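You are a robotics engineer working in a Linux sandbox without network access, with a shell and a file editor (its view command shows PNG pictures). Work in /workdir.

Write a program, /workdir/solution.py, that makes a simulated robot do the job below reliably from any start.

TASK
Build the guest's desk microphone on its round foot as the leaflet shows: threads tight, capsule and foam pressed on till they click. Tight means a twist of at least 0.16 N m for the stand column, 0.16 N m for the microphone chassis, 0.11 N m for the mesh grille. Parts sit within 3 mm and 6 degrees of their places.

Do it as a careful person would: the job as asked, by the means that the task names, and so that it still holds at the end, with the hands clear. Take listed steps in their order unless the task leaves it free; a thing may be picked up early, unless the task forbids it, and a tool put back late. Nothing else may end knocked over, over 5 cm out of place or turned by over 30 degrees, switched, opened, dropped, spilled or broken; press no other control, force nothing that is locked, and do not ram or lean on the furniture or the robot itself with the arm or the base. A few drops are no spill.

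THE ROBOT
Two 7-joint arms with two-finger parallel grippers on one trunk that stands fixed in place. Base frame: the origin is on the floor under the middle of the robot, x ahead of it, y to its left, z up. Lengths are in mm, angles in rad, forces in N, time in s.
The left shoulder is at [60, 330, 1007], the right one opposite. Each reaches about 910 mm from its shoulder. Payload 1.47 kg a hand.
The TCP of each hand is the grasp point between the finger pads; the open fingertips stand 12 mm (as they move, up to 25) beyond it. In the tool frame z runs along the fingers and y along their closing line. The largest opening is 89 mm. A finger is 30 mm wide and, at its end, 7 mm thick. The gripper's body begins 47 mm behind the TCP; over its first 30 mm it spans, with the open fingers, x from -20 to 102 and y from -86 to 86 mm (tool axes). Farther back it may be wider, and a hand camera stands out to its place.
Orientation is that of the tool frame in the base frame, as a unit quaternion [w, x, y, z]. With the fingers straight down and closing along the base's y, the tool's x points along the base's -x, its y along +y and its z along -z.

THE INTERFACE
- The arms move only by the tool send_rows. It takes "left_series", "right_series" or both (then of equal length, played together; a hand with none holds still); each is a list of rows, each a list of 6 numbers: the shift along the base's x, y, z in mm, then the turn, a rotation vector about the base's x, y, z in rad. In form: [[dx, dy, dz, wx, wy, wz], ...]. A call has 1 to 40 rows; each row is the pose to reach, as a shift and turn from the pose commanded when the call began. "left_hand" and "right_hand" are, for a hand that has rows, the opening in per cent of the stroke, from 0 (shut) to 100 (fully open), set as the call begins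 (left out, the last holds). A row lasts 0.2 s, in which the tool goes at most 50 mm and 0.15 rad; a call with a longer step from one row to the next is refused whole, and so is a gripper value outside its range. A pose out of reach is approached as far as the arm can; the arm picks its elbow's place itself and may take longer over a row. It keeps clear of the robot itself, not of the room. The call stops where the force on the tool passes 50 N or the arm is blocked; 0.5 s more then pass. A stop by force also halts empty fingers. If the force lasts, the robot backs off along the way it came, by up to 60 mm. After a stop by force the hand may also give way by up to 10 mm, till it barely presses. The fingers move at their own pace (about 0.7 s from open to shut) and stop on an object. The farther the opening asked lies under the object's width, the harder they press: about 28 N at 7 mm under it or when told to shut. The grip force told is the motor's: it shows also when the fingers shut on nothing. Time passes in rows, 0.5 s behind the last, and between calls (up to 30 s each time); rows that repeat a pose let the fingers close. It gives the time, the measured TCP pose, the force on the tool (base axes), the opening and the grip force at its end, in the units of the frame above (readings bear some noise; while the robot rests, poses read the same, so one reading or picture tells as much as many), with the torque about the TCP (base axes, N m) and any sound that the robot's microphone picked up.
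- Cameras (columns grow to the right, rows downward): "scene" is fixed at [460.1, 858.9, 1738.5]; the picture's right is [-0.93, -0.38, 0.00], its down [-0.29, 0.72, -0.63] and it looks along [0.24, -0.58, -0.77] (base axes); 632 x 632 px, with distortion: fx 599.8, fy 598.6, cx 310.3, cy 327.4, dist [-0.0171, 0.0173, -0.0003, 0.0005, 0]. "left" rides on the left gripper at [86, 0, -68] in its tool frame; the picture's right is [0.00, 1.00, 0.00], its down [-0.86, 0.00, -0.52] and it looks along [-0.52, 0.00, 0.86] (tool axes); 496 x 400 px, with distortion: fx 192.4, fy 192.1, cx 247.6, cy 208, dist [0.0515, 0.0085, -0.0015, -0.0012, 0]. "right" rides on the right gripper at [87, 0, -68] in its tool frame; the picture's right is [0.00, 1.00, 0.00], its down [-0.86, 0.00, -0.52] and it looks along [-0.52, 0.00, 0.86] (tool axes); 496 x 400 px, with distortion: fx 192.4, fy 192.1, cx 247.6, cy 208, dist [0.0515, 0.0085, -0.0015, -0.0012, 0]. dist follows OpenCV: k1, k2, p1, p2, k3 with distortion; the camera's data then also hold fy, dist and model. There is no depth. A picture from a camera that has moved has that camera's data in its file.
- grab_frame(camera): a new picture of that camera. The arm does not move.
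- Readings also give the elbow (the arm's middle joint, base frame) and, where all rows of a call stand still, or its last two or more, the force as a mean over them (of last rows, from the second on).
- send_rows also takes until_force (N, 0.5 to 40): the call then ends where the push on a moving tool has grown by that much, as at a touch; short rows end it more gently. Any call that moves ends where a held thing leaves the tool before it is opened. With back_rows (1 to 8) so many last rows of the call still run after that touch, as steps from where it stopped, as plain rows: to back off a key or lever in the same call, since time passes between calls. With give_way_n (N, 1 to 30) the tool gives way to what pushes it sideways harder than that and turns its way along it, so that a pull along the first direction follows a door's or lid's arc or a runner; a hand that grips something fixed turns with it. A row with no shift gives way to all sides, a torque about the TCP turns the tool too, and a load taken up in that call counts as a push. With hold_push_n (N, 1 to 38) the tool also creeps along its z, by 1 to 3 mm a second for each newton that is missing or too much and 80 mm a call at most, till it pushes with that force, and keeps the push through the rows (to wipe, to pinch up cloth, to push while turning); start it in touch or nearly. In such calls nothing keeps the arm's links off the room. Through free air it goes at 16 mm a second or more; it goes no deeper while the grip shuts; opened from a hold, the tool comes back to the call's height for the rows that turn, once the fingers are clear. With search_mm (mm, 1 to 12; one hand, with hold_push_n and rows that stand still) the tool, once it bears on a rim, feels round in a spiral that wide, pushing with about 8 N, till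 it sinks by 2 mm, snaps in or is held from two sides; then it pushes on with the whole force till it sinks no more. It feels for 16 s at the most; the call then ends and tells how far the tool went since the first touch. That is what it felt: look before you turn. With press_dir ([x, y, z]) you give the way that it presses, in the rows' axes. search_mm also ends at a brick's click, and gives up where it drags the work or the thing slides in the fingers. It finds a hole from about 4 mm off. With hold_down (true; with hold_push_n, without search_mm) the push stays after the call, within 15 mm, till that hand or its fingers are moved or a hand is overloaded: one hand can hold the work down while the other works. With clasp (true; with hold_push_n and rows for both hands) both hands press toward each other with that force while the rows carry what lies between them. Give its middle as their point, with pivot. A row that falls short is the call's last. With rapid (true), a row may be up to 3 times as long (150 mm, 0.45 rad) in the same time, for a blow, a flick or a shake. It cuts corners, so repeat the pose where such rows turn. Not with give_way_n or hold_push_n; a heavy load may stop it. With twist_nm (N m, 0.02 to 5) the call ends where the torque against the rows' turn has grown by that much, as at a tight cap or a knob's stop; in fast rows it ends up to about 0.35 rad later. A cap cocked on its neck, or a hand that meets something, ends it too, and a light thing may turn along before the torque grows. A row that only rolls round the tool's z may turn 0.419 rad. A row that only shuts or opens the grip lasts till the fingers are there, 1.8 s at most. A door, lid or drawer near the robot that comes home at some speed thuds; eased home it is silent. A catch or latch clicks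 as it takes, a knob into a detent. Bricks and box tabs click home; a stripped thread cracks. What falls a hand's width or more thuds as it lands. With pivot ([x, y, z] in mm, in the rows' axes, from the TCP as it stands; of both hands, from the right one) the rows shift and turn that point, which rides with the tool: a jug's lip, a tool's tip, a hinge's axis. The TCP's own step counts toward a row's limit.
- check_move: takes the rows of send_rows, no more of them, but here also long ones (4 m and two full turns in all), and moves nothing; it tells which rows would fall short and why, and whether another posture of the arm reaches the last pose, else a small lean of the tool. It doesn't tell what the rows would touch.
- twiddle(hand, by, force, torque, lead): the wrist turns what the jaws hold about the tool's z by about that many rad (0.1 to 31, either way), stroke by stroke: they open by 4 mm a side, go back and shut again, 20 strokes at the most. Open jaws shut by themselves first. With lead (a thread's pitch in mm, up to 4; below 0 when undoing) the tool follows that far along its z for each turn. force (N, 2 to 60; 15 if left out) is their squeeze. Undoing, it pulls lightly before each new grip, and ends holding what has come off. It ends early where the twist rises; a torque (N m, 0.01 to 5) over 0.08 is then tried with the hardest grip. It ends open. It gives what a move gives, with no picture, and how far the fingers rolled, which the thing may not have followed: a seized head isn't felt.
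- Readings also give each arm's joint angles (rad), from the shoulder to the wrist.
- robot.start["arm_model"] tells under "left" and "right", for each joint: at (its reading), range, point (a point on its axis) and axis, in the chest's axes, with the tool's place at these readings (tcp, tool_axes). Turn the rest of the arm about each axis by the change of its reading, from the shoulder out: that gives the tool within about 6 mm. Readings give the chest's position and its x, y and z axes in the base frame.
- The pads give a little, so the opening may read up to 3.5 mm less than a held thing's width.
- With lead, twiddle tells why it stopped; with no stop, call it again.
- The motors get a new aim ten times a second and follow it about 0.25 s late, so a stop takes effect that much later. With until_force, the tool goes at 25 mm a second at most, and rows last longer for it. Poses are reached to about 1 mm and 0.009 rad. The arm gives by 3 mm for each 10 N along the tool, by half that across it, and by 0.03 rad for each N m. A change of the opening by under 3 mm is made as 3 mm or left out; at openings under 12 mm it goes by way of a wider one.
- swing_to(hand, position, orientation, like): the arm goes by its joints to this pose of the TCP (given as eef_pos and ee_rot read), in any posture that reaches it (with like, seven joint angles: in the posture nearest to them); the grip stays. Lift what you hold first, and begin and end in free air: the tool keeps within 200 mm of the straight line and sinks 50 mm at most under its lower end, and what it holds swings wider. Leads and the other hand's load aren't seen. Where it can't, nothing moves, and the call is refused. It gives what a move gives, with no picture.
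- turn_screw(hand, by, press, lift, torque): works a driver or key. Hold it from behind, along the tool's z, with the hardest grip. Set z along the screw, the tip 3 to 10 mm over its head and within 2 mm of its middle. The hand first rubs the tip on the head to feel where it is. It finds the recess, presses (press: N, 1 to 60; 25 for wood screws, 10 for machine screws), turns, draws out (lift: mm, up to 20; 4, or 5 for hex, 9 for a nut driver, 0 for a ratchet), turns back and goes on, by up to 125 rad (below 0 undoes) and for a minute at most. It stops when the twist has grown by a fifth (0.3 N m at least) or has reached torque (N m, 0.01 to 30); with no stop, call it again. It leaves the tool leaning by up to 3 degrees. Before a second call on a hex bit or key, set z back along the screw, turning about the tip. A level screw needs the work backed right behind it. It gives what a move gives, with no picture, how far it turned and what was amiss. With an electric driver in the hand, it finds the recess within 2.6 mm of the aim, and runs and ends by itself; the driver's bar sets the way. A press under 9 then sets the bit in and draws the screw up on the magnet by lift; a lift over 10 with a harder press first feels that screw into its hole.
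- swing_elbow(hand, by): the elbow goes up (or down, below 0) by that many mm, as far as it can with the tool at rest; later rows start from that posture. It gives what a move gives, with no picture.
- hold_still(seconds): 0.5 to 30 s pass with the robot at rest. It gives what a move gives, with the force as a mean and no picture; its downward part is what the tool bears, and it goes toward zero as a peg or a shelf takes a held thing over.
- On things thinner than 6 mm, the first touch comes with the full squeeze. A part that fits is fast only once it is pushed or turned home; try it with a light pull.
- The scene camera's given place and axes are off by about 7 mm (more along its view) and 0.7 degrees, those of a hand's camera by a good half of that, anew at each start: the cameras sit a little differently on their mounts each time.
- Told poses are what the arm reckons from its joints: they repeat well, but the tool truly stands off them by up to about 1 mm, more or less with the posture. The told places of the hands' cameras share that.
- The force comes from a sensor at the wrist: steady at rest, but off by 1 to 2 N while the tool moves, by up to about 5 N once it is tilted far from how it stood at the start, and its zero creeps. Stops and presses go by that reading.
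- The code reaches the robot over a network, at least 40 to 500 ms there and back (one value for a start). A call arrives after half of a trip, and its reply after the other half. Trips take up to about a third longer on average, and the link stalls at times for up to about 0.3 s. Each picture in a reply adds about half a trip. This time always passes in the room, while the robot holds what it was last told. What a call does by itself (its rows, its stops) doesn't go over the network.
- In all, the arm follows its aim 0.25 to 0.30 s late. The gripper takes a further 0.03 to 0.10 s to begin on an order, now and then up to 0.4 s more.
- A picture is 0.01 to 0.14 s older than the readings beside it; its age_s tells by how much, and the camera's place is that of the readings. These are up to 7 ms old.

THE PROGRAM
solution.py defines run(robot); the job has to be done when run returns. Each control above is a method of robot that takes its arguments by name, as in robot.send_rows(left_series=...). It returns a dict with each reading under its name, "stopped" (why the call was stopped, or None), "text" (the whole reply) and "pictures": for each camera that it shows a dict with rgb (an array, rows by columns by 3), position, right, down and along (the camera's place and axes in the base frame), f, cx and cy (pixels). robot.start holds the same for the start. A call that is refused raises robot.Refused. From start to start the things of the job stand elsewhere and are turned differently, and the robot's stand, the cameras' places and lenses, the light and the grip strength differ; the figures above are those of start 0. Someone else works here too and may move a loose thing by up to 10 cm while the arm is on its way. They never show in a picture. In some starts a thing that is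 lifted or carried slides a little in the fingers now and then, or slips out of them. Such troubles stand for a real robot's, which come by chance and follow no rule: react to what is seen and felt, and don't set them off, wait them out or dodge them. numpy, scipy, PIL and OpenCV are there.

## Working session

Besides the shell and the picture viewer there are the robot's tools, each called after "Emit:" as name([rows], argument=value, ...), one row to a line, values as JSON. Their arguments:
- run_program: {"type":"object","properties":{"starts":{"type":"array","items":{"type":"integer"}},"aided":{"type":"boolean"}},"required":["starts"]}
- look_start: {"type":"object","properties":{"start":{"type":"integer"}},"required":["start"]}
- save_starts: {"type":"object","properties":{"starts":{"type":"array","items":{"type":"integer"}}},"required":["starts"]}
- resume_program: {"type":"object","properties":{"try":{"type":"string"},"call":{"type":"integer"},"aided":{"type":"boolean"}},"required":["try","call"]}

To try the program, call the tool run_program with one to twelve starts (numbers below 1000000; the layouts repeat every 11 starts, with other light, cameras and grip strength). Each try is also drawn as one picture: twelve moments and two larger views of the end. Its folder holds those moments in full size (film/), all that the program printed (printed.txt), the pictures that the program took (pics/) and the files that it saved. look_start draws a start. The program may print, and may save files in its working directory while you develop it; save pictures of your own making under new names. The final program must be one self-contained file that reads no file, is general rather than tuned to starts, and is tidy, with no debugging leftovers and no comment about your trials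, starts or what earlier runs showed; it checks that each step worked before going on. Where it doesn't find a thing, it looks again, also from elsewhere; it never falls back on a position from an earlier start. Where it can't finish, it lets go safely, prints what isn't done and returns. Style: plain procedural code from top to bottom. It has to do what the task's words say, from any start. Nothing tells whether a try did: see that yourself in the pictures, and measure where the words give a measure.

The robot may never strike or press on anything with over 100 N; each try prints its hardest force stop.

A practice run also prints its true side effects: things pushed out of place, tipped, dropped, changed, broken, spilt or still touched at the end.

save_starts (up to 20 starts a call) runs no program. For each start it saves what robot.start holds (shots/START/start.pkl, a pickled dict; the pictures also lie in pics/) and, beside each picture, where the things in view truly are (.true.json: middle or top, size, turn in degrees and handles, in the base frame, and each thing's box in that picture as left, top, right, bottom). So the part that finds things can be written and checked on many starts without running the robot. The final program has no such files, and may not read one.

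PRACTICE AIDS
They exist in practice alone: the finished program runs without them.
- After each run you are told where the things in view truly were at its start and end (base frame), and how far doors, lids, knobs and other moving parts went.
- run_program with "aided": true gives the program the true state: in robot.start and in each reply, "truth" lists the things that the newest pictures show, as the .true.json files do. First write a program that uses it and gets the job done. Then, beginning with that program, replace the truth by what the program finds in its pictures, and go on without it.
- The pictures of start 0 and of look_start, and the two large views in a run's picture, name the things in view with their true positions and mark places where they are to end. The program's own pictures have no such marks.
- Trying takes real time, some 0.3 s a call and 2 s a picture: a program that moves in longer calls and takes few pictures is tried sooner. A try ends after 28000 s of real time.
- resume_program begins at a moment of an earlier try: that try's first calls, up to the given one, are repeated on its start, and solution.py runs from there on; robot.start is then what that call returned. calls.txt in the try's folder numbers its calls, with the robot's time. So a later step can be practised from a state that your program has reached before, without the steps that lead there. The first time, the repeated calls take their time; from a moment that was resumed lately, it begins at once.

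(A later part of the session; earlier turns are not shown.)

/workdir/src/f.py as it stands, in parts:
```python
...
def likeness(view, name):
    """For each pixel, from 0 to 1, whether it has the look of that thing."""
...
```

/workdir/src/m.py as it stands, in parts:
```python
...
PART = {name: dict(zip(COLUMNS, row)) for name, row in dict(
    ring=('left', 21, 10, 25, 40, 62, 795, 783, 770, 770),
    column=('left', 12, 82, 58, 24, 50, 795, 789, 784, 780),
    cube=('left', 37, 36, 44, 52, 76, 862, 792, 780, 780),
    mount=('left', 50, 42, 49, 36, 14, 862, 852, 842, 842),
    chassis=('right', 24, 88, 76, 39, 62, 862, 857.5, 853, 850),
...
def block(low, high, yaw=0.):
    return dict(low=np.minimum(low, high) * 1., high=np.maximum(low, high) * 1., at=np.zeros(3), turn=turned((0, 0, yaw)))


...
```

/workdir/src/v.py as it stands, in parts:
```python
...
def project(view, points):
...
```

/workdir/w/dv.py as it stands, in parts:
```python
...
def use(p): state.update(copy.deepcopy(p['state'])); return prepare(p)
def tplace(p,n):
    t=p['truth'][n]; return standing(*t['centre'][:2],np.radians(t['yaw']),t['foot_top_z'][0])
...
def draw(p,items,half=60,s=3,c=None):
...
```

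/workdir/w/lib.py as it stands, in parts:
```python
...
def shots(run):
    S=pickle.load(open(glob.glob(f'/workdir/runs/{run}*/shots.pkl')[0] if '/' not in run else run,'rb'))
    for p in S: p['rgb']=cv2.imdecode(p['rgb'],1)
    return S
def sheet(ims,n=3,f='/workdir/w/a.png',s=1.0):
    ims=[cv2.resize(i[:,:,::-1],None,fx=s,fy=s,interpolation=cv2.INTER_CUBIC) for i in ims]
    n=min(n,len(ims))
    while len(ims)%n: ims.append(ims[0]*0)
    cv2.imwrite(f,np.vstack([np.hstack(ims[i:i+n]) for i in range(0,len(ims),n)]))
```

```bash
cd /workdir; ls runs/017_start27 runs/017_start27/film | head -50; grep -v '    \. ' runs/017_start27/log.txt | cut -c1-200 | tail -110
```

```text
runs/017_start27:
calls.txt
film
film.png
log.txt
pics
printed.txt
shots.pkl
snap.pkl
solution.py

runs/017_start27/film:
00_0s.png
01_30s.png
02_76s.png
03_119s.png
04_148s.png
05_210s.png
06_261s.png
07_362s.png
08_447s.png
09_550s.png
10_754s.png
11_804s.png
  49    90 find column [0, 1, 2, 3] 0.38 [0.2 0.1 0.  0. ] 
  49    90 find foam [4, 5, 6, 7] 0.69 [-0.2 -0.9 -0.   0. ] 
  49    90 find sleeve [4, 5, 6, 7] 0.4 [ 2.2 -0.  -0.1  0. ] 
  49    90 find capsule [4, 5, 6, 7] 0.28 [ 2.7  0.2 -0.   0. ] 
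  49    90 find board [4, 5, 6, 7] 0.19 [-0.1 -1.3  0.1 -3.1] 
  49    90 find grille [4, 5, 6, 7] 0.34 [-0.9 -0.7 -0.1  0. ] 
  49    90 find chassis [4, 5, 6, 7] 0.31 [ 1.4 -0.3  0.1 -1. ] 
  49    90 ===== ring
  51   112 find ring [19] 0.71 [-0.8 -0.   0.1  0. ] 
  53   113 find ring [19, 20] 0.75 [-0.9  0.   0.2  0. ] 
  57   119 hold ring 38.7 [-2.6  0. ] [-0.  -0.  25.4] [-0.9 -1.   0.2  0. ]
  60   123 held 21 [-0.   0.  24.7] [ 0.8 -1.2  1.5  0. ]
  60   123 work [21] [582.9  52.4 750. ] [-1.1 -0.6  0.  -0.5]
  68   131 held 22 [-1.3  0.  25.9] [-0.5  0.2 -0.9  0. ]
  72   134 held 23 [-1.3  0.  26.4] [-0.2  0.7 -1.   0. ]
  85   148 lowered [ 0.   0.7 -0.6] <ring 0 0 z770 y-23 t0> False
  88   150 work [24] [582.9  52.5 750. ] [-0.1 -0.5  0.  -0.5]
  88   150 seated 24 [-0.2 -0.  59.7] <ring 0 0 z770 y-23 t0> False
  88   150 ===== column
  90   154 find column [25] 0.46 [-0.2 -0.5  0.1  0. ] 
  92   155 find column [25, 26] 0.47 [-0.1 -0.5  0.1  0. ] 
  99   164 hold column 23.7 [-1.4 -0. ] [ 0.8 -0.  57.9] [-0.4 -0.6  0.1  0. ]
 102   169 held 27 [ 1.   0.  57.3] [-0.3 -0.8  1.2  0. ]
 102   169 work [27] [582.9  52.7 750. ] [-0.1 -0.3  0.  -0.3]
 107   176 lowered [-0.1  0.1  5.2] <column 0 0 z784 y-88 t0> False
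 186   266 work [28] [582.3  52.9 750. ] [-0.7 -0.1  0.   0.6]
 186   266 seated 28 [-0.3 -0.  35. ] <column 0 0 z780 y-101 t0> False
 186   266 ===== cube
 188   269 find cube [29] 0.6 [-0.3 -0.1  0.1 -0.5] 
 190   271 find cube [29, 30] 0.68 [-0.3 -0.1 -0.1 -0.4] 
 194   278 hold cube 52.0 [ 0. -0.] [-0.   0.  43.8] [-0.3  0.1 -0.1  0.1]
 197   285 held 31 [-0.4 -0.  44.6] [-0.6 -0.2  0.3 -1. ]
 197   285 work [31] [582.7  53.2 750. ] [-0.3  0.2  0.   0.3]
 201   294 lowered [-0.2  0.2  0.4] <cube 0 0 z780 y-90 t0> False
 204   297 work [32] [582.6  53.3 750. ] [-0.4  0.3  0.   0.4]
 204   297 seated 32 [-1.   0.7 57.7] <cube 0 0 z780 y-90 t0> False
 204   297 ===== mount
 206   301 find mount [33] 0.43 [-0.3 -0.1 -0.5 -0.1] 
 208   304 find mount [33, 34] 0.48 [-0.4 -0.1 -0.5 -0.2] 
 213   313 hold mount 36.0 [-1.5 -0. ] [ 0.2  0.  48.4] [-0.3 -0.1 -1.5 -0.2]
 216   320 held 35 [ 0.1  0.3 48.5] [-0.8  0.3 -1.4  1.3]
 216   320 work [35] [582.2  53.1 750. ] [-0.8  0.1  0.   0.4]
 220   328 lowered [ 0.7 -0.2 -1.4] <mount 0 0 z842 y-87 t0> False
 223   331 work [36] [582.3  53.1 750. ] [-0.7  0.1  0.   0.3]
 223   331 seated 36 [-0.9  3.3 44.6] <mount 0 1 z842 y-88 t0> False
 224   335 ===== chassis
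 226   337 find chassis [37] 0.38 [ 0.3  0.8  0.1 -1.3] 
 228   339 find chassis [37, 38] 0.38 [ 0.2  0.6  0.1 -0.4] 
 235   351 hold chassis 38.7 [-0.1  0. ] [ 0.3 -0.  75.6] [-0.8  0.4  0.1 -0.3]
 238   356 held 39 [-0.5 -0.  77.7] [-1.1  0.3  0.2 -4.3]
 238   356 work [39] [582.2  53.4 750. ] [-0.8  0.4  0.   0.3]
 242   362 lowered [-0.3 -0.   3.9] <chassis 0 0 z854 y-69 t0> False
 341   474 work [40] [582.   53.3 750. ] [-1.   0.3  0.  -0.1]
 341   474 seated 40 [ 0.1 -8.2 30.5] <chassis 0 0 z850 y-99 t0> False
 341   474 ===== board
 343   479 find board [41] 0.35 [-0.8 -0.1 -0.  -0.1] 
 345   480 find board [41, 42] 0.33 [ 1.1  2.8  0.1 -1.4] BAD
 349   486 hold board 2.4 [-1.6 -0. ] [-0.1 -0.  64.3] [-0.6  1.   0.   0.1]
 352   493 held 43 [-0.1  0.  64.5] [-0.4  0.9 -0.  -3.7]
 352   493 work [43] [581.1  53.2 750. ] [-1.9  0.2  0.   0.1]
 359   501 lowered [ 0.6  0.2 43. ] <board -1 -1 z919 y-97 t1> False
 362   503 work [44] [581.6  53.1 750. ] [-1.4  0.1  0.  -0.1]
 362   503 seated 44 [  1.5 -22.7  23.7] <board 0 0 z876 y-99 t0> False
 362   503 ===== sleeve
 364   507 find sleeve [45] 0.38 [-0.3  0.6 -0.1  0. ] 
 366   508 find sleeve [45, 46] 0.44 [-0.6  0.6 -0.   0. ] 
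 370   516 hold sleeve 48.0 [-1.6 -0. ] [-0.3  0.  60.9] [-0.4  0.6 -0.   0. ]
 373   521 held 47 [-0.7 -0.  60.5] [-0.9  0.7  0.4  0. ]
 373   521 work [47] [581.9  53.  750. ] [-1.1  0.   0.  -0.3]
 381   534 lowered [-0.8  0.3  0.4] <sleeve -1 0 z870 y-23 t0> False
 384   536 work [48] [582.3  53.4 750. ] [-0.7  0.4  0.  -0.3]
 384   536 seated 48 [ 0.2  0.  49.6] <sleeve -1 0 z870 y-23 t0> False
 384   536 ===== capsule
 386   542 find capsule [49] 0.56 [-0.1 -0.1 -0.2  0. ] 
 388   544 find capsule [49, 50] 0.59 [-0.3 -0.1 -0.2  0. ] 
 395   552 hold capsule 31.7 [ 2.4 -0.2] [ 4.5  0.  42.8] [-0.4 -0.2 -0.2  0. ]
 398   557 held 51 [ 4.9 -0.  43.9] [-0.5 -0.6 -1.2  0. ]
 398   557 work [51] [582.9  53.4 750. ] [-0.1  0.4  0.  -0.2]
 402   564 lowered [-0.2 -0.1 -0.1] <capsule 0 0 z933 y-137 t0> False
 413   576 work [52] [582.3  53.4 750. ] [-0.7  0.4  0.  -0.2]
 413   576 seated 52 [ 0.4 -0.  61.8] <capsule 0 0 z932 y-136 t0> True
 413   576 ===== grille
 415   579 find grille [53] 0.33 [-1.2  0.4 -0.1  0. ] 
 417   582 find grille [53, 54] 0.34 [-1.2  0.5 -0.2  0. ] 
 422   590 hold grille 47.2 [2.4 0. ] [-0.4  0.  37.9] [-1.2  1.4 -1.2  0. ]
 425   596 held 55 [-1.7  0.  38.2] [-0.2  0.5 -1.6  0. ]
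 425   596 work [55] [582.2  53.8 750. ] [-0.8  0.8  0.  -0.2]
 433   607 lowered [ 0.5 -0.4  1.6] <grille 0 0 z937 y-93 t0> False
 498   687 work [56] [581.9  54.2 750. ] [-1.1  0.2  0.  -0.3]
 498   687 seated 56 [-0.2 -0.  33.5] <grille 0 0 z934 y-110 t0> False
 498   687 ===== foam
 500   692 find foam [57] 0.62 [-0.6  0.3 -0.1  0. ] 
 502   694 find foam [57, 58] 0.65 [-1.   0.5 -0.3  0. ] 
 509   702 hold foam 56.3 [2.4 0. ] [-0.1 -0.  40.6] [-0.   0.5 -0.3  0. ]
 512   710 held 59 [ 0.1 -0.  41.4] [-0.2 -0.3 -0.1  0. ]
 512   710 work [59] [581.5  54.4 750. ] [-1.5  0.4  0.  -0.4]
 520   722 lowered [ 0.4 -0.4 -1. ] <foam 0 0 z940 y-93 t0> True
 523   724 work [60] [582.   53.9 750. ] [-1.  -0.1  0.  -0.3]
 523   724 seated 60 [-0.5 -0.  50.2] <foam 0 0 z940 y-93 t0> True
 524   729 ===== screen
 528   735 find screen [61, 62] 0.41 [ 0.1 -0.9  0.1 -0.6] 
 531   745 hold screen 9.1 [0.  0.7] [-114.7    0.   181.9] [ 0.6 -0.2  0.2  0.3]
 537   760 work [63, 64] [582.8  54.3 750. ] [-0.2  0.3  0.  -0.2]
 537   760 plug [-116.    -0.3  180.1] [-2.7 -6.9 38.7] [ 0.5 -0.1] [-0.2 -0.8  3.7  0.4]
 542   767 work [65, 66] [582.9  54.4 750. ] [-0.1  0.4  0.  -0. ]
 542   767 plug [-115.7   -0.2  180.9] [ 0.5  0.2 31.3] [-0.3 -0.1] [ 0.6 -0.7  2.3 -0.2]
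 550   778 lowered [ 0.4 -0.7  2.8] <screen -1 -60 z770 y-91 t0> True
 553   780 work [67] [583.1  54.  750. ] [ 0.1 -0.   0.   0.2]
 553   780 seated 67 [ 2.6  5.7 15.7] <screen 1 -65 z769 y-91 t3> True
 559   804 end <foot 719 57 z750 y-90 t0> <ring 0 0 z770 y-26 t0> <column 0 0 z780 y-105 t0> <cube 0 0 z780 y-90 t0> <mount 0 1 z842 y-97 t0> <chassis 0 0 z850 y-99 t0> <board 0 0 z876 y-99 t0> <sleev
```

View /workdir/start0/pics/000_scene.png

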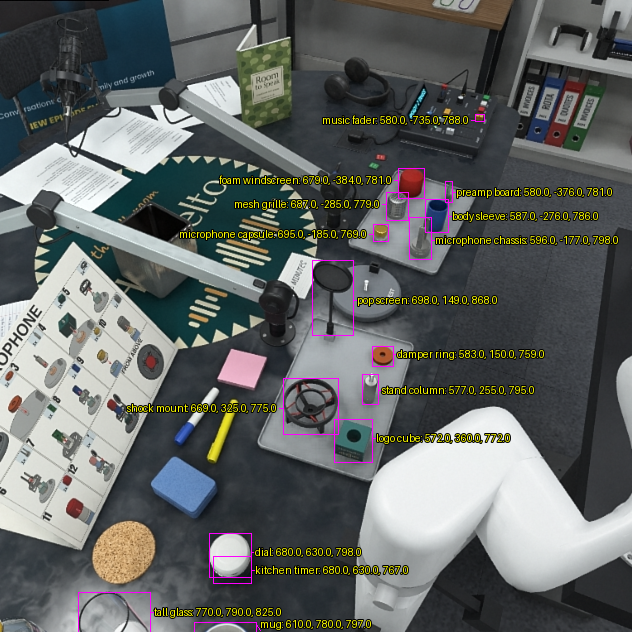

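```bash
cd /workdir; cat w/tq.py; cd w; python3 tq.py 017 | cut -c1-420
```

```text
import re,sys,glob
for f in sorted(glob.glob(f'/workdir/runs/{sys.argv[1]}*/log.txt')):
    L=open(f).read().split('=====')
    for b in L[1:]:
        n=b.split()[0]
        if n in('column','chassis','grille'):
            e=re.search(r'lowered.* y(-?\d+) t',b)
            if not e: continue
            e=int(e[1]); o=[]
            for m in re.finditer(r'(roll|twist) [lr] 1 .*\] (-?[\d.]+) w .* y(-?\d+) t',b):
                a=(e-int(m[3])+180)%360-180
                if a>-3 and m[1]=='roll': o.append(f'{a}:{round(float(m[2])*100)}')
            print(f[14:25],n,' '.join(o))
017_start24 column -2:4 2:8 3:10 5:12 6:17 7:18 9:20 10:22 11:24 12:31 12:30 13:32 13:23 13:24 14:26 14:27 14:24 14:21 14:21 14:20 14:24 14:22 15:28 15:33 15:31 15:36 16:35 16:24 16:29 16:27 17:26 17:21 17:23 17:21 17:21 17:26 17:29 17:29 18:32 18:32 18:31 18:23 18:26 18:26 19:25 19:24 19:21 19:21 19:24 19:22 19:28 19:30 19:33 19:36
017_start24 chassis -1:9 0:6 5:12 6:12 8:12 9:12 10:13 12:17 13:23 14:20 15:22 17:27 18:33 19:33 20:35 22:45
017_start24 grille 1:8 2:11 3:10 4:11 6:14 7:17 9:16 10:16 12:20 13:21 14:21 16:22 17:25 18:24
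017_start27 column -2:7 -1:9 1:11 2:10 4:13 5:17 6:19 8:24 8:29 9:27 9:26 10:26 10:24 10:22 10:11 11:26 11:24 11:23 11:29 12:32 12:29 12:34
017_start27 chassis 0:4 4:8 6:10 7:10 8:10 10:11 11:13 12:17 14:18 15:26 17:24 18:26 19:26 20:28 21:35 22:35 24:33 25:42 27:41 28:42 29:50
017_start27 grille -1:6 1:8 2:9 4:9 5:12 7:13 8:11 9:14 11:18 12:16 14:16 15:19 17:21
017_start33 column -1:9 1:11 2:14 3:13 5:14 6:21 7:22 8:20 9:28 10:26 10:31 11:28 11:29 11:25 12:24 12:23 12:25 12:20 12:23 12:23 13:24 13:25 13:26 14:29 14:30 14:27 15:27 15:28 15:23 15:25 15:24 16:25 16:19 16:19 16:24 16:27 16:27 16:28 17:34 17:34
017_start33 chassis 0:8 4:11 6:11 7:11 9:16 10:13 11:14 13:18 14:18 16:22 17:24 19:27 20:27 21:33 22:35 23:41 25:39 26:42 28:47 29:47 30:56
017_start33 grille -1:11 0:11 2:12 3:14 4:15 6:16 7:16 9:17 10:19 11:19 12:22 14:20 15:23 16:22 17:23 18:24 18:23 19:20 19:23 20:27 21:31 23:29 24:32 25:34
```

```bash
cd /workdir; sed -n '/===== chassis/,/===== board/p' runs/017_start27/log.txt | cut -c1-210 | head -60
```

```text
 224   335 ===== chassis
 225   335    . approach/travel/move r 7 [ 641.5 -174.1  904.5] F [ 0.4 -0.2  0.1] 0.0 w 62.4 q7 0.66 <chassis 60 -187 z754 y-93 t0> 
 226   337 find chassis [37] 0.38 [ 0.3  0.8  0.1 -1.3] 
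 227   337    . approach/travel/move r 2 [ 644.9 -134.6  880.6] F [ 0.6 -0.2  0.1] 0.0 w 62.4 q7 0.73 <chassis 60 -187 z754 y-93 t0> 
 228   339 find chassis [37, 38] 0.38 [ 0.2  0.6  0.1 -0.4] 
 229   339    . fit_part/pick_up/move r 1 [ 642.9 -133.7  873.4] F [ 0.5 -0.2 -0.1] -0.01 w 62.4 q7 0.73 <chassis 60 -187 z754 y-93 t0> 
 230   343    . fit_part/pick_up/move r 9 [ 642.7 -132.9  829.4] F [ 0.6 -0.1  0.1] -0.01 w 62.4 q7 0.75 <chassis 60 -187 z754 y-93 t0> 
 231   346    . pick_up/settle/nudge r 1 [ 644.2 -133.7  829.6] F [ 0.4 -0.1  0.1] 0.0 w 62.4 q7 0.75 <chassis 60 -187 z754 y-93 t0> 
 232   346    . pick_up/settle/nudge r 1 [ 642.6 -133.   829.5] F [ 0.5 -0.1 -0.1] -0.01 w 62.4 q7 0.75 <chassis 60 -187 z754 y-93 t0> 
 233   347    . pick_up/settle/nudge r 1 [ 643.3 -133.9  829.6] F [ 0.5 -0.2  0. ] -0.01 w 62.4 q7 0.75 <chassis 60 -187 z754 y-93 t0> 
 234   348    . pick_up/settle/nudge r 1 [ 642.6 -133.4  829.6] F [ 0.3 -0.2  0. ] -0.01 w 62.4 q7 0.75 <chassis 60 -187 z754 y-93 t0> 
 235   349    . pick_up/take_hold/grip r 1 [ 642.7 -133.6  829.7] F [ 0.3 -0.1  0.2] -0.01 w 38.7 q7 0.76 <chassis 61 -187 z754 y-93 t0> 
 235   351 hold chassis 38.7 [-0.1  0. ] [ 0.3 -0.  75.6] [-0.8  0.4  0.1 -0.3]
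 236   351    . fit_part/pick_up/nudge r 5 [ 642.7 -133.8  878. ] F [ 0.3 -0.3 -1. ] -0.01 w 38.7 q7 0.72 <chassis 61 -187 z802 y-93 t0> 
 237   352    . bring_over/travel/move r 12 [582.3  53.3 974.9] F [ 0.4 -0.2 -1. ] -0.01 w 38.7 q7 0.61 <chassis 0 0 z897 y-72 t0> 
 238   356 held 39 [-0.5 -0.  77.7] [-1.1  0.3  0.2 -4.3]
 238   356 work [39] [582.2  53.4 750. ] [-0.8  0.4  0.   0.3]
 239   356    . fit_part/bring_over/move r 1 [582.2  53.3 977.8] F [ 0.4 -0.5 -1.1] 0.0 w 38.7 q7 0.54 <chassis 0 0 z900 y-68 t0> 
 240   357    . fit_part/lower/move r 7 [582.5  53.8 944.4] F [ 0.4 -0.2 -1.1] 0.0 w 38.7 q7 0.58 <chassis 0 1 z866 y-69 t0> 
 241   359    . fit_part/lower/nudge r 2 [582.6  53.5 936. ] F [ 0.4 -0.1 -1.1] 0.01 w 38.7 q7 0.58 <chassis 0 0 z858 y-69 t0> 
 242   360    . fit_part/lower/nudge r 7 [582.3  53.7 931.6] F [ 0.2 -0.2 -0.1] 0.01 w 38.7 q7 0.58 <chassis 0 0 z854 y-69 t0> ['stopped in row 5 (right hand): the force on the tool changed by as much as was as
 242   362 lowered [-0.3 -0.   3.9] <chassis 0 0 z854 y-69 t0> False
 243   362    . fit_part/screw_down/roll r 6 [582.7  54.  931.1] F [ 0.8  0.1 -2. ] -0.04 w 38.7 q7 2.78 <chassis 0 0 z853 y158 t0> 
 244   364    . room/regrip/grip r 1 [582.7  54.  931.1] F [ 0.5 -0.1  0. ] -0.01 w 53.1 q7 2.78 <chassis 0 0 z853 y158 t0> 
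 245   365    . room/regrip/roll r 9 [582.6  54.2 931.1] F [0.5 0.2 0.1] 0.0 w 53.1 q7 -0.18 <chassis 0 0 z853 y158 t0> 
 246   367    . regrip/settle/nudge r 1 [581.6  53.1 930.8] F [ 0.4 -0.1  0.1] 0.0 w 53.1 q7 -0.18 <chassis 0 0 z853 y158 t0> 
 247   368    . regrip/settle/nudge r 1 [582.5  53.7 930.9] F [ 0.4 -0.1  0. ] 0.01 w 53.1 q7 -0.18 <chassis 0 0 z853 y158 t0> 
 248   369    . regrip/settle/nudge r 1 [582.6  53.6 931.1] F [ 0.4 -0.2  0. ] 0.01 w 53.1 q7 -0.18 <chassis 0 0 z853 y158 t0> 
 249   370    . regrip/settle/nudge r 1 [581.8  53.2 931. ] F [ 0.5 -0.3  0. ] 0.0 w 53.1 q7 -0.18 <chassis 0 0 z853 y158 t0> 
 250   371    . room/regrip/grip r 1 [582.1  52.7 931.3] F [ 0.5 -0.2  0.2] -0.01 w 39.2 q7 -0.18 <chassis 0 0 z853 y158 t0> 
 251   372    . fit_part/screw_down/roll r 9 [582.8  54.1 930.8] F [2.5 3.8 0. ] 0.02 w 39.2 q7 2.78 <chassis 0 0 z853 y-23 t0> 
 252   375    . room/regrip/grip r 1 [582.9  54.1 930.8] F [ 0.3 -0.1  0. ] -0.01 w 53.1 q7 2.79 <chassis 0 0 z853 y-23 t0> 
 253   376    . room/regrip/roll r 9 [582.4  52.8 930.9] F [ 0.5 -0.1  0. ] -0.01 w 53.1 q7 -0.2 <chassis 0 0 z853 y-23 t0> 
 254   379    . regrip/settle/nudge r 1 [581.7  53.7 930.6] F [ 0.4 -0.1  0. ] 0.0 w 53.1 q7 -0.19 <chassis 0 0 z853 y-23 t0> 
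 255   380    . regrip/settle/nudge r 1 [582.4  52.8 930.7] F [ 0.3 -0.1 -0.1] -0.01 w 53.1 q7 -0.19 <chassis 0 0 z853 y-23 t0> 
 256   381    . regrip/settle/nudge r 1 [581.8  53.8 930.5] F [ 0.4 -0.1  0. ] 0.0 w 53.1 q7 -0.19 <chassis 0 0 z853 y-23 t0> 
 257   382    . regrip/settle/nudge r 1 [581.8  53.7 930.5] F [0.4 0.  0. ] 0.0 w 53.1 q7 -0.19 <chassis 0 0 z853 y-23 t0> 
 258   382    . room/regrip/grip r 1 [582.8  53.6 931.1] F [0.8 0.3 0.1] 0.0 w 38.7 q7 -0.19 <chassis 0 0 z853 y-23 t0> 
 259   384    . fit_part/screw_down/roll r 9 [582.4  53.3 930.6] F [ 0.2 -0.5  0. ] -0.03 w 38.7 q7 2.77 <chassis 0 0 z852 y158 t0> 
 260   386    . room/regrip/grip r 1 [582.4  53.4 930.7] F [ 0.5 -0.2  0. ] -0.01 w 53.1 q7 2.77 <chassis 0 0 z852 y158 t0> 
 261   387    . room/regrip/roll r 9 [582.   53.8 930.5] F [ 0.4  0.1 -0.2] -0.01 w 53.1 q7 -0.21 <chassis 0 0 z852 y158 t0> 
 262   390    . regrip/settle/nudge r 1 [582.2  53.6 930.5] F [ 0.6 -0.2  0. ] 0.0 w 53.1 q7 -0.2 <chassis 0 0 z852 y158 t0> 
 263   391    . room/regrip/grip r 1 [582.3  53.1 930.6] F [0.4 0.  0.1] -0.01 w 38.7 q7 -0.2 <chassis 0 0 z852 y158 t0> 
 264   392    . fit_part/screw_down/roll r 9 [582.6  54.  929.5] F [-0.2  2.4  0.2] 0.01 w 38.7 q7 2.77 <chassis 0 0 z851 y-22 t0> 
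 265   394    . room/regrip/grip r 1 [583.3  52.9 929.7] F [ 0.5 -0.1 -0.1] 0.0 w 53.1 q7 2.77 <chassis 0 0 z851 y-22 t0> 
 266   396    . room/regrip/roll r 9 [582.9  53.  929.6] F [ 0.2 -0.1  0. ] -0.01 w 53.1 q7 -0.2 <chassis 0 0 z851 y-22 t0> 
 267   398    . regrip/settle/nudge r 1 [582.8  53.3 929.5] F [ 0.5 -0.2  0.1] 0.0 w 53.1 q7 -0.2 <chassis 0 0 z851 y-22 t0> 
 268   399    . regrip/settle/nudge r 1 [581.3  53.5 929.7] F [ 0.5 -0.2  0. ] 0.0 w 53.1 q7 -0.19 <chassis 0 0 z851 y-22 t0> 
 269   400    . regrip/settle/nudge r 1 [583.   53.3 929.7] F [ 0.5 -0.1  0.1] 0.0 w 53.1 q7 -0.2 <chassis 0 0 z851 y-22 t0> 
 270   401    . regrip/settle/nudge r 1 [581.6  53.6 929.7] F [ 0.6 -0.1  0. ] 0.0 w 53.1 q7 -0.19 <chassis 0 0 z851 y-22 t0> 
 271   402    . room/regrip/grip r 1 [582.4  53.2 930. ] F [4.1 0.9 0. ] 0.01 w 38.7 q7 -0.19 <chassis 0 0 z851 y-23 t0> 
 272   403    . fit_part/screw_down/roll r 9 [582.6  53.7 929. ] F [4.1 1.2 0.1] 0.0 w 38.7 q7 2.78 <chassis 0 0 z851 y157 t0> 
 273   406    . room/regrip/grip r 1 [581.3  53.6 929.1] F [ 0.5 -0.1  0. ] 0.0 w 53.1 q7 2.78 <chassis 0 0 z851 y157 t0> 
 274   407    . room/regrip/roll r 9 [581.5  53.6 929.6] F [ 0.5  0.1 -0.3] -0.01 w 53.1 q7 -0.2 <chassis 0 0 z851 y157 t0> 
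 275   409    . regrip/settle/nudge r 1 [581.5  53.5 929.2] F [ 0.5 -0.2  0. ] -0.01 w 53.1 q7 -0.19 <chassis 0 0 z851 y157 t0> 
 276   410    . regrip/settle/nudge r 1 [583.1  53.3 929.3] F [ 0.6 -0.3  0. ] -0.01 w 53.1 q7 -0.2 <chassis 0 0 z851 y157 t0> 
 277   411    . regrip/settle/nudge r 1 [582.1  52.6 929. ] F [ 0.6 -0.2  0.1] 0.0 w 53.1 q7 -0.2 <chassis 0 0 z851 y157 t0> 
 278   412    . regrip/settle/nudge r 1 [582.4  54.5 929.1] F [ 0.5 -0.3  0. ] 0.0 w 53.1 q7 -0.2 <chassis 0 0 z851 y157 t0> 
 279   413    . room/regrip/grip r 1 [582.8  54.2 929.2] F [ 3.9  2.1 -0.1] 0.01 w 38.7 q7 -0.19 <chassis 0 0 z851 y157 t0> 
 280   415    . fit_part/screw_down/roll r 9 [582.3  52.8 928.6] F [-1.2 -4.2  1. ] 0.03 w 38.7 q7 2.79 <chassis 0 0 z850 y-23 t0> 
```

```bash
cd /workdir; cat runs/01[678]*/log.txt 2>/dev/null | grep -o "\['.*" | sed 's/[0-9]\+/N/g' | sort | uniq -c | sort -rn | cut -c1-260; cat runs/017_start33/printed.txt | head; ls runs/016_start22; grep -h BAD runs/017*/log.txt | cut -c1-120
```

```text
     74 ['left hand out of reach, approached as far as the arm can: row N (row N: joint N at its end (N is at ']
     38 ['stopped in row N (left hand): the force on the tool changed by as much as was asked; the commanded p']
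     37 ['stopped in row N (right hand): the force on the tool changed by as much as was asked; the commanded ']
     11 ['left hand out of reach, approached as far as the arm can: row N (row N: the arm would meet the other']
      6 ['right hand out of reach, approached as far as the arm can: row N (row N: joint N, N at its end (N is']
      4 ['heard: snap']
      2 ['stopped in row N (right hand): the held thing left the tool; the commanded pose is now the measured ']
      2 ['heard: snap', 'stopped in row N (right hand): the force on the tool changed by as much as was asked; the commanded ']
      1 ['right hand out of reach, approached as far as the arm can: row N (row N: the arm is stretched; short']
      1 ['left hand out of reach, approached as far as the arm can: row N (row N: joint N at its end (N is at ', 'stopped in row N (left hand): the force on the tool changed by as much as was asked; the commanded p']
      1 ['left hand out of reach, approached as far as the arm can: row N (row N: joint N at its end (N is a']
      1 ['heard: pop']
Stopped: it slipped out of the fingers. Not fitted: nothing.
calls.txt
film
film.png
pics
printed.txt
shots.pkl
solution.py
 276   357 find mount [32] 0.09 [ 37.6 131.8  -4.  -11.7] BAD
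 414   536 find board [42] 0.33 [ 2.6  2.5 -0.   2.5] BAD
  12    16 find mount [0, 1, 2, 3] 0.03 [  83.4 -187.5   -0.    36.2] BAD
 345   480 find board [41, 42] 0.33 [ 1.1  2.8  0.1 -1.4] BAD
  21    45 find board [4, 5, 6, 7] 0.08 [-0.2  0.3  0.1  3.6] BAD
  49   109 find board [4, 5, 6, 7] 0.08 [ 0.6 -0.1  0.1  4.6] BAD
 373   647 find board [41] 0.36 [1.8 2.9 0.  0.7] BAD
 458   791 find grille [54] 0.35 [-2.5 -1.8  0.   0. ] BAD
 460   793 find grille [54, 55] 0.36 [-2.1 -2.1 -0.2  0. ] BAD
```

```bash
cd /workdir; sed -n '/===== screen/,$p' runs/017_start27/log.txt | cut -c1-170; cat w/x2.py | head -60
```

```text
 524   729 ===== screen
 525   729    . pick_up_screen/travel/move l 10 [639.1 315.6 903.9] F [ 0.2 -0.2  0.3] 0.0 w 59.5 q7 -0.62 <screen 146 176 z754 y-88 t2> 
 527   732    . pick_up_screen/travel/move l 8 [618.9 240.4 998.8] F [ 0.  -0.2  0.7] 0.03 w 59.5 q7 0.63 <screen 146 176 z754 y-88 t2> 
 528   735 find screen [61, 62] 0.41 [ 0.1 -0.9  0.1 -0.6] 
 529   735    . fit_screen/pick_up_screen/move l 2 [ 680.7  226.4 1008.6] F [-0.1  0.1  0.5] 0.01 w 39.7 q7 0.08 <screen 146 176 z754 y-88 t2> 
 530   741    . fit_screen/pick_up_screen/move l 10 [709.9 227.  969.1] F [0.1 0.4 0.2] -0.02 w 39.7 q7 -0.07 <screen 146 176 z754 y-88 t2> 
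 531   744    . pick_up_screen/take_hold/grip l 1 [710.4 226.5 968.4] F [-0.1 -0.1  0.6] 0.01 w 9.1 q7 -0.07 <screen 146 173 z754 y-89 t0> 
 531   745 hold screen 9.1 [0.  0.7] [-114.7    0.   181.9] [ 0.6 -0.2  0.2  0.3]
 532   745    . fit_screen/pick_up_screen/nudge l 12 [ 710.3  226.9 1024.5] F [-0.3 -0.2 -0.2] 0.04 w 9.1 q7 -0.01 <screen 146 174 z810 y-89 t0> 
 533   748    . _run_code/fit_screen/move l 24 [ 562.1  -11.2 1022.6] F [-0.1  0.1  0. ] 0.01 w 9.1 q7 0.69 <screen -3 -65 z805 y-91 t0> 
 534   754    . look_at_plug/travel/move r 14 [487.2 -41.1 824.9] F [-0.2 -0.4  0.5] 0.02 w 88.8 q7 -1.38 <screen -3 -66 z805 y-91 t0> 
 536   757    . look_at_plug/travel/move r 10 [ 580.2 -105.7  825.6] F [-0.1  0.2  0.9] -0.03 w 88.8 q7 -2.12 <screen -3 -66 z805 y-91 t0> 
 537   760 work [63, 64] [582.8  54.3 750. ] [-0.2  0.3  0.  -0.2]
 537   760 plug [-116.    -0.3  180.1] [-2.7 -6.9 38.7] [ 0.5 -0.1] [-0.2 -0.8  3.7  0.4]
 538   760    . _run_code/fit_screen/move l 2 [ 561.8   -4.4 1014.8] F [-0.2  0.  -0.2] 0.01 w 9.1 q7 0.68 <screen -2 -59 z798 y-91 t0> 
 539   763    . look_at_plug/travel/move r 1 [ 581.5 -105.9  824.5] F [-0.2  0.2  1. ] -0.03 w 88.8 q7 -2.11 <screen -2 -59 z798 y-91 t0> 
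 541   764    . look_at_plug/travel/move r 10 [487.5 -40.8 825.5] F [-0.4  0.   0.6] -0.02 w 88.8 q7 -1.37 <screen -2 -59 z798 y-91 t0> 
 542   767 work [65, 66] [582.9  54.4 750. ] [-0.1  0.4  0.  -0. ]
 542   767 plug [-115.7   -0.2  180.9] [ 0.5  0.2 31.3] [-0.3 -0.1] [ 0.6 -0.7  2.3 -0.2]
 543   767    . _run_code/fit_screen/move l 1 [ 562.6   -5.6 1016.4] F [-0.2  0.1  0. ] -0.01 w 9.1 q7 0.67 <screen -1 -59 z799 y-91 t0> 
 544   770    . fit_screen/lower/move l 2 [ 562.5   -5.  1010. ] F [-0.2  0.1  0.2] 0.01 w 9.1 q7 0.67 <screen -2 -59 z793 y-91 t0> 
 545   771    . lower/settle/nudge l 1 [ 563.9   -4.4 1010. ] F [-0.4  0.   0.1] 0.02 w 9.1 q7 0.67 <screen -1 -59 z793 y-91 t0> 
 546   772    . lower/settle/nudge l 1 [ 563.2   -6.2 1010. ] F [-0.2  0.1  0. ] 0.01 w 9.1 q7 0.67 <screen -1 -60 z793 y-91 t0> 
 547   772    . lower/settle/nudge l 1 [ 563.7   -4.4 1009.7] F [-0.2  0.1 -0.2] 0.0 w 9.1 q7 0.67 <screen -1 -59 z792 y-91 t0> 
 548   773    . lower/settle/nudge l 1 [ 564.2   -5.4 1009.9] F [-0.1 -0.1  0. ] 0.02 w 9.1 q7 0.66 <screen 0 -60 z793 y-91 t0> 
 549   774    . fit_screen/lower/nudge l 5 [563.9  -5.8 989.7] F [0.  0.1 0.1] -0.02 w 9.1 q7 0.66 <screen -1 -60 z773 y-91 t0> 
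 550   776    . fit_screen/lower/nudge l 8 [564.   -5.8 986.8] F [-0.5  0.1  1. ] -0.02 w 9.1 q7 0.66 <screen -1 -60 z770 y-91 t0> ['stopped in row 6 (left hand): the for
 550   778 lowered [ 0.4 -0.7  2.8] <screen -1 -60 z770 y-91 t0> True
 551   778    . fit_screen/let_go/grip l 1 [563.3  -7.  987. ] F [ 0.1 -2.5  0.2] -0.05 w 39.7 q7 0.67 <screen 1 -65 z769 y-91 t3> 
 552   779    . _run_code/fit_screen/nudge l 5 [ 527.5   -3.9 1033.8] F [-0.2  0.2  0.1] 0.0 w 40.0 q7 0.72 <screen 1 -65 z769 y-91 t3> 
 553   780 work [67] [583.1  54.  750. ] [ 0.1 -0.   0.   0.2]
 553   780 seated 67 [ 2.6  5.7 15.7] <screen 1 -65 z769 y-91 t3> True
 554   780    . withdraw/travel/move l 9 [ 429.5  330.5 1000.5] F [-0.1 -0.2  0.5] 0.02 w 40.0 q7 -0.18 <screen 1 -65 z769 y-91 t3> 
 555   784    . withdraw/travel/move r 9 [ 430.7 -329.8 1000.2] F [-0.1 -0.3  0.5] -0.01 w 88.8 q7 -0.52 <screen 1 -65 z769 y-91 t3> 
 556   787    . push_foot_back/travel/move r 24 [440.5  53.3 818.8] F [-0.3 -0.2  0.7] 0.01 w 60.0 q7 -2.31 <screen 1 -65 z769 y-91 t3> 
 557   793    . _run_code/push_foot_back/move r 6 [471.1  54.  778.4] F [-0.4 -0.3  0.7] 0.0 w 60.0 q7 -2.41 <screen 1 -65 z769 y-91 t3> 
 558   795    . _run_code/push_foot_back/nudge r 33 [627.8  56.9 777.9] F [-11.1  -0.9   2.9] -0.04 w 61.1 q7 -2.63 <screen 1 -65 z770 y-90 t3> 
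 559   803    . _run_code/push_foot_back/nudge r 3 [600.   53.8 787.6] F [-0.2 -0.2  0.9] 0.0 w 60.0 q7 -2.6 <screen 0 -65 z770 y-90 t3> ['stopped in row 3 (right hand): 
 559   804 end <foot 719 57 z750 y-90 t0> <ring 0 0 z770 y-26 t0> <column 0 0 z780 y-105 t0> <cube 0 0 z780 y-90 t0> <mount 0 1 z842 y-97 t0> <chassis 0 0 z850 y-99 t0> <
def build():
    for hand in SIDE: unfold(hand)
    h='right'
    move(h,[600,0,1030,.5,0]); move(h,[600,0,950,.5,0]); p0=tcp(h)
    for ax in (0,1):
        o=[]; c=0
        for d in [.2]*10+[-.2]*14+[.2]*4:
            nudge(h,np.eye(3)[ax]*d); c+=d; o.append('%.1f:%.1f,%.1f'%(c,*(tcp(h)-p0)[:2]))
        _log('steps',*o)
    rng=np.random.default_rng(1); c=np.zeros(3)
    for jump in ([4,4,4],[0,0,8],[-3,3,0]):
        o=[]
        for k in range(8):
            t=np.r_[rng.uniform(-1,1,2),0]; send(h,[np.r_[t-c+jump,0,0,0],np.r_[t-c+jump,0,0,0],np.r_[t-c,0,0,0]]); c=t; o.append('%.1f,%.1f'%tuple((tcp(h)-p0-c)[:2]))
        _log('jump',*o)
    withdraw(h)
    views = {'left': survey('left')}
    withdraw('left')
    state['trays']['right']=state['trays']['left']
    home = state['foot'][1]
    move(h,[500,home[1]-20,1000,.3,0])
    draw_foot_near('right'); calibrate('right'); withdraw('right'); calibrate('left'); map_parts('left',views['left'])
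    hand,other='left','right'; state['doing']='screen'
    pick_up_screen(hand)
    goal, turn = placing_pose(hand, PART['screen']['mouth'] + 17), state['foot'][0]
    move(hand, [moved(goal, turn @ shift) for shift in ((-115, 88, 0), (-20, 88, 0), (12, 60, 0), (6, 0, 0))], step=15)
    for yaw in (.95,2.15):
        move(other, np.r_[seat('screen')[1] + turned(yaw * UP) @ [-125, 0, 105], yaw, .7], 89); picture(other)
    move(hand, placing_pose(hand, PART['screen']['mouth'] + 10), step=5)
    lower(hand,'screen')
    for k,(dy,push) in enumerate([(0,0),(0,24),(2,0),(4,0),(-2,0),(0,6)]):
        if k: grip(hand,0); nudge(hand,[0,dy,0])
        if push: state['clicked']=False; press(hand,push)
        grip(hand,18); send(hand,[np.zeros(6)]*10); picture(other)
        if k: grip(hand,30); nudge(hand,[0,-dy,0])
```

```bash
cd /workdir/w; cat > t6.py <<'E'
from dv import *
S=shots('017_start24'); p=use(S[32]); T=shots('017_start27'); 
ims=[p['rgb'], np.uint8(likeness(p,'mount')[...,None]*[255,255,255])]
q=use(T[0]); ims+=[q['rgb'],np.uint8(likeness(q,'mount')[...,None]*[255,255,255])]
U=shots('017_start33'); ims+=[U[6]['rgb'],U[41]['rgb']]
sheet(ims,2)
E
python3 t6.py
```

```text
(no output)
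```

View /workdir/w/a.png

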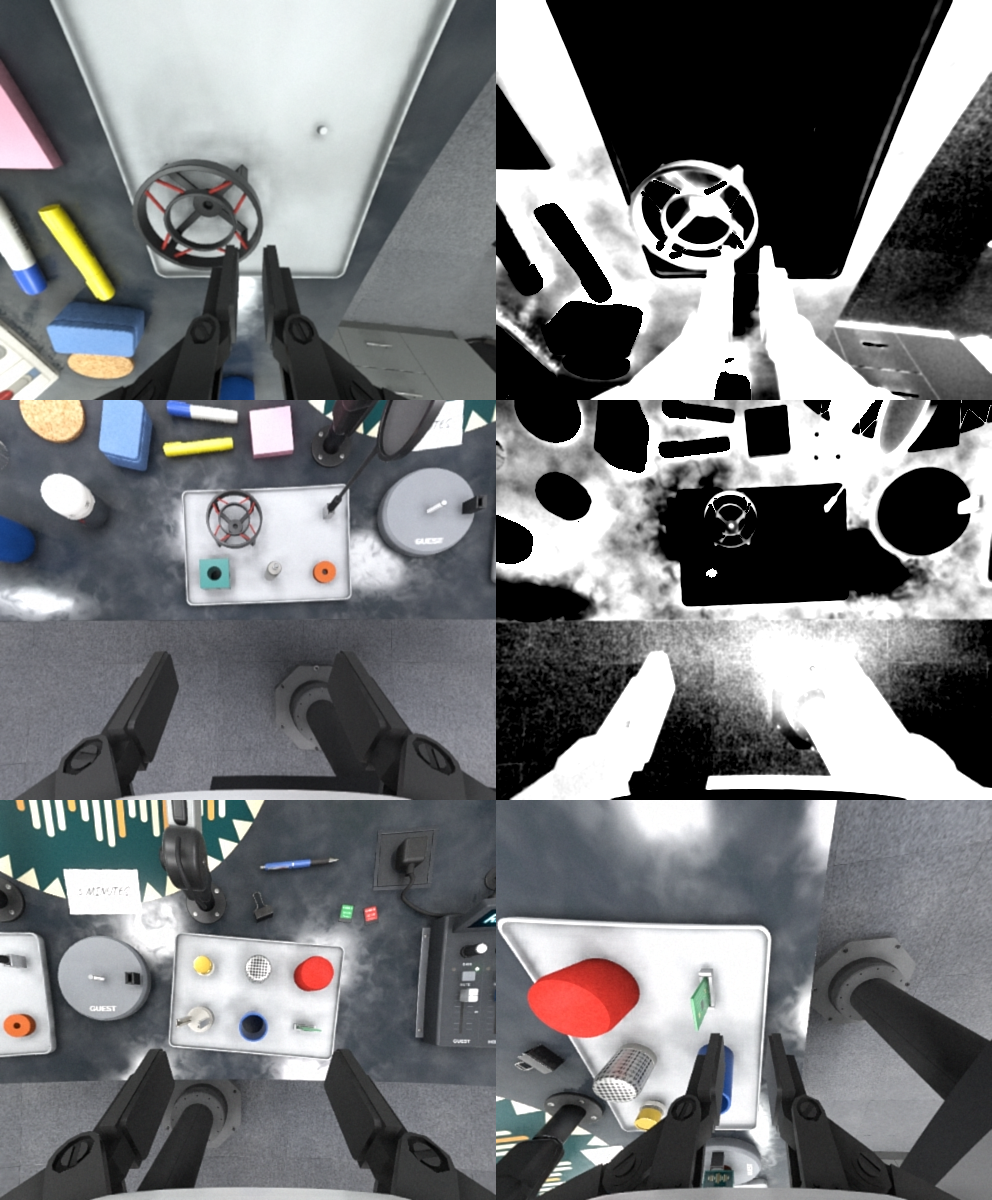

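```bash
cd /workdir/w; cat > t6.py <<'E'
from dv import *
S=shots('017_start24'); T=shots('017_start27'); U=shots('017_start33')
ims=[]
for p,n,h in (S[32],'mount',80),(T[34],'mount',100),(U[41],'board',40),(T[42],'board',40),(T[41],'board',40),(U[54],'grille',50):
    p=use(p); pl=tplace(p,n); c=project(p,pl[1]+[0,0,25]); ims.append(draw(p,[(n,pl)] if n!='mount' else [([block((0,0,0),(1,1,3))],pl)],h,400/2/h,c))
sheet(ims,3)
E
python3 t6.py
```

```text
(no output)
```

View /workdir/w/a.png

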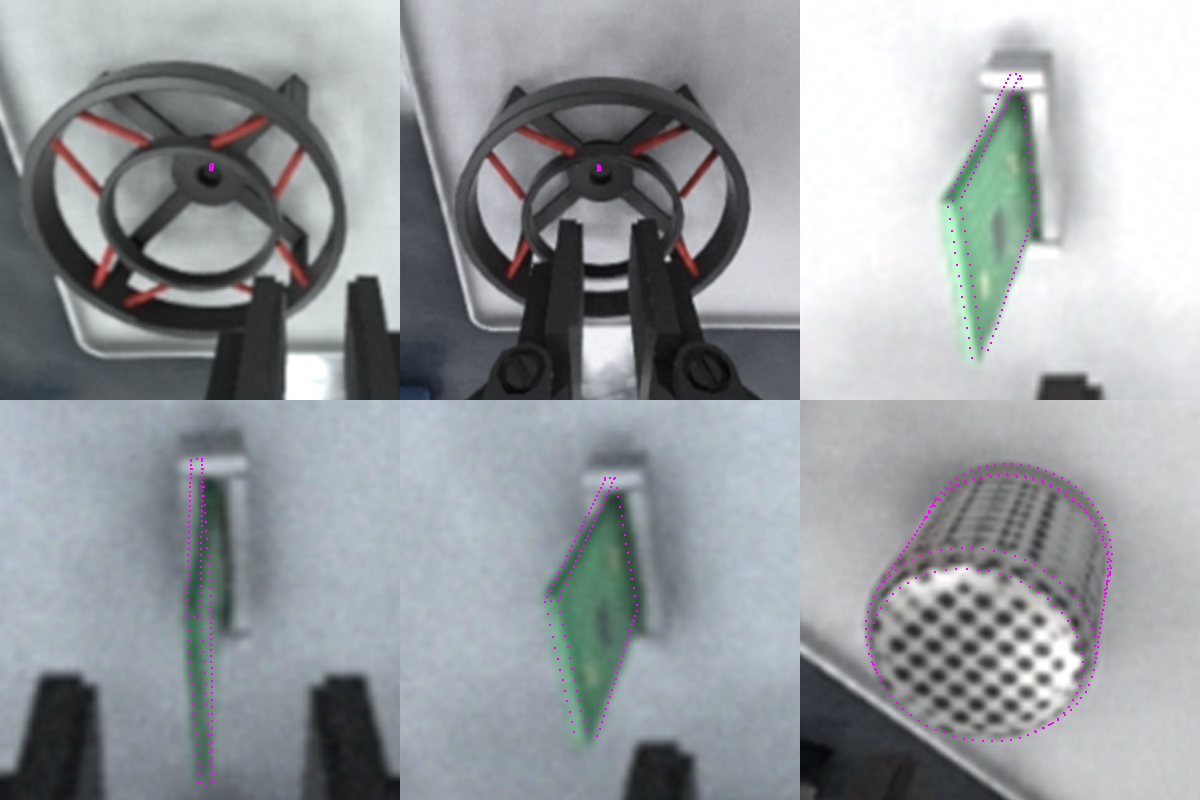

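```bash
cd /workdir/w; cat > t6.py <<'E'
from dv import *
S=shots('017_start24'); T=shots('017_start27'); U=shots('017_start33')
for p in S[42],T[42],U[42]: print(p['truth']['board'])
for n in PART: print(n,T[42]['truth'][n].get('size'))
ims=[]
for p,n,h in (U[41],'board',40),(U[42],'board',40),(S[42],'board',40),(T[43],'board',60),(U[43],'board',60),(T[44],'board',60):
    p=use(p); pl=tplace(p,n); c=project(p,pl[1]+[0,0,25]); ims.append(draw(p,[([block((0,0,0),(1,1,3))],pl)],h,400/2/h,c))
sheet(ims,3)
E
python3 t6.py
```

```text
{'name': 'preamp board', 'centre': [524.0, -373.0, 781.0], 'size': [31.0, 2.0, 54.0], 'yaw': -94.0, 'tilt': 3, 'foot_top_z': [754.0, 808.0]}
{'name': 'preamp board', 'centre': [634.0, -333.0, 781.0], 'size': [31.0, 2.0, 54.0], 'yaw': -93.0, 'tilt': 3, 'foot_top_z': [754.0, 808.0]}
{'name': 'preamp board', 'centre': [581.0, -376.0, 781.0], 'size': [31.0, 2.0, 54.0], 'yaw': -95.0, 'tilt': 3, 'foot_top_z': [754.0, 808.0]}
ring [42.0, 42.0, 10.0]
column [24.0, 24.0, 82.0]
cube [52.0, 52.0, 36.0]
mount [100.0, 100.0, 42.0]
chassis [48.0, 48.0, 88.0]
board [31.0, 2.0, 54.0]
sleeve [48.0, 48.0, 64.0]
capsule [36.0, 36.0, 30.0]
grille [48.0, 48.0, 50.0]
foam [59.0, 59.0, 54.0]
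screen [14.0, 76.0, 228.0]
```

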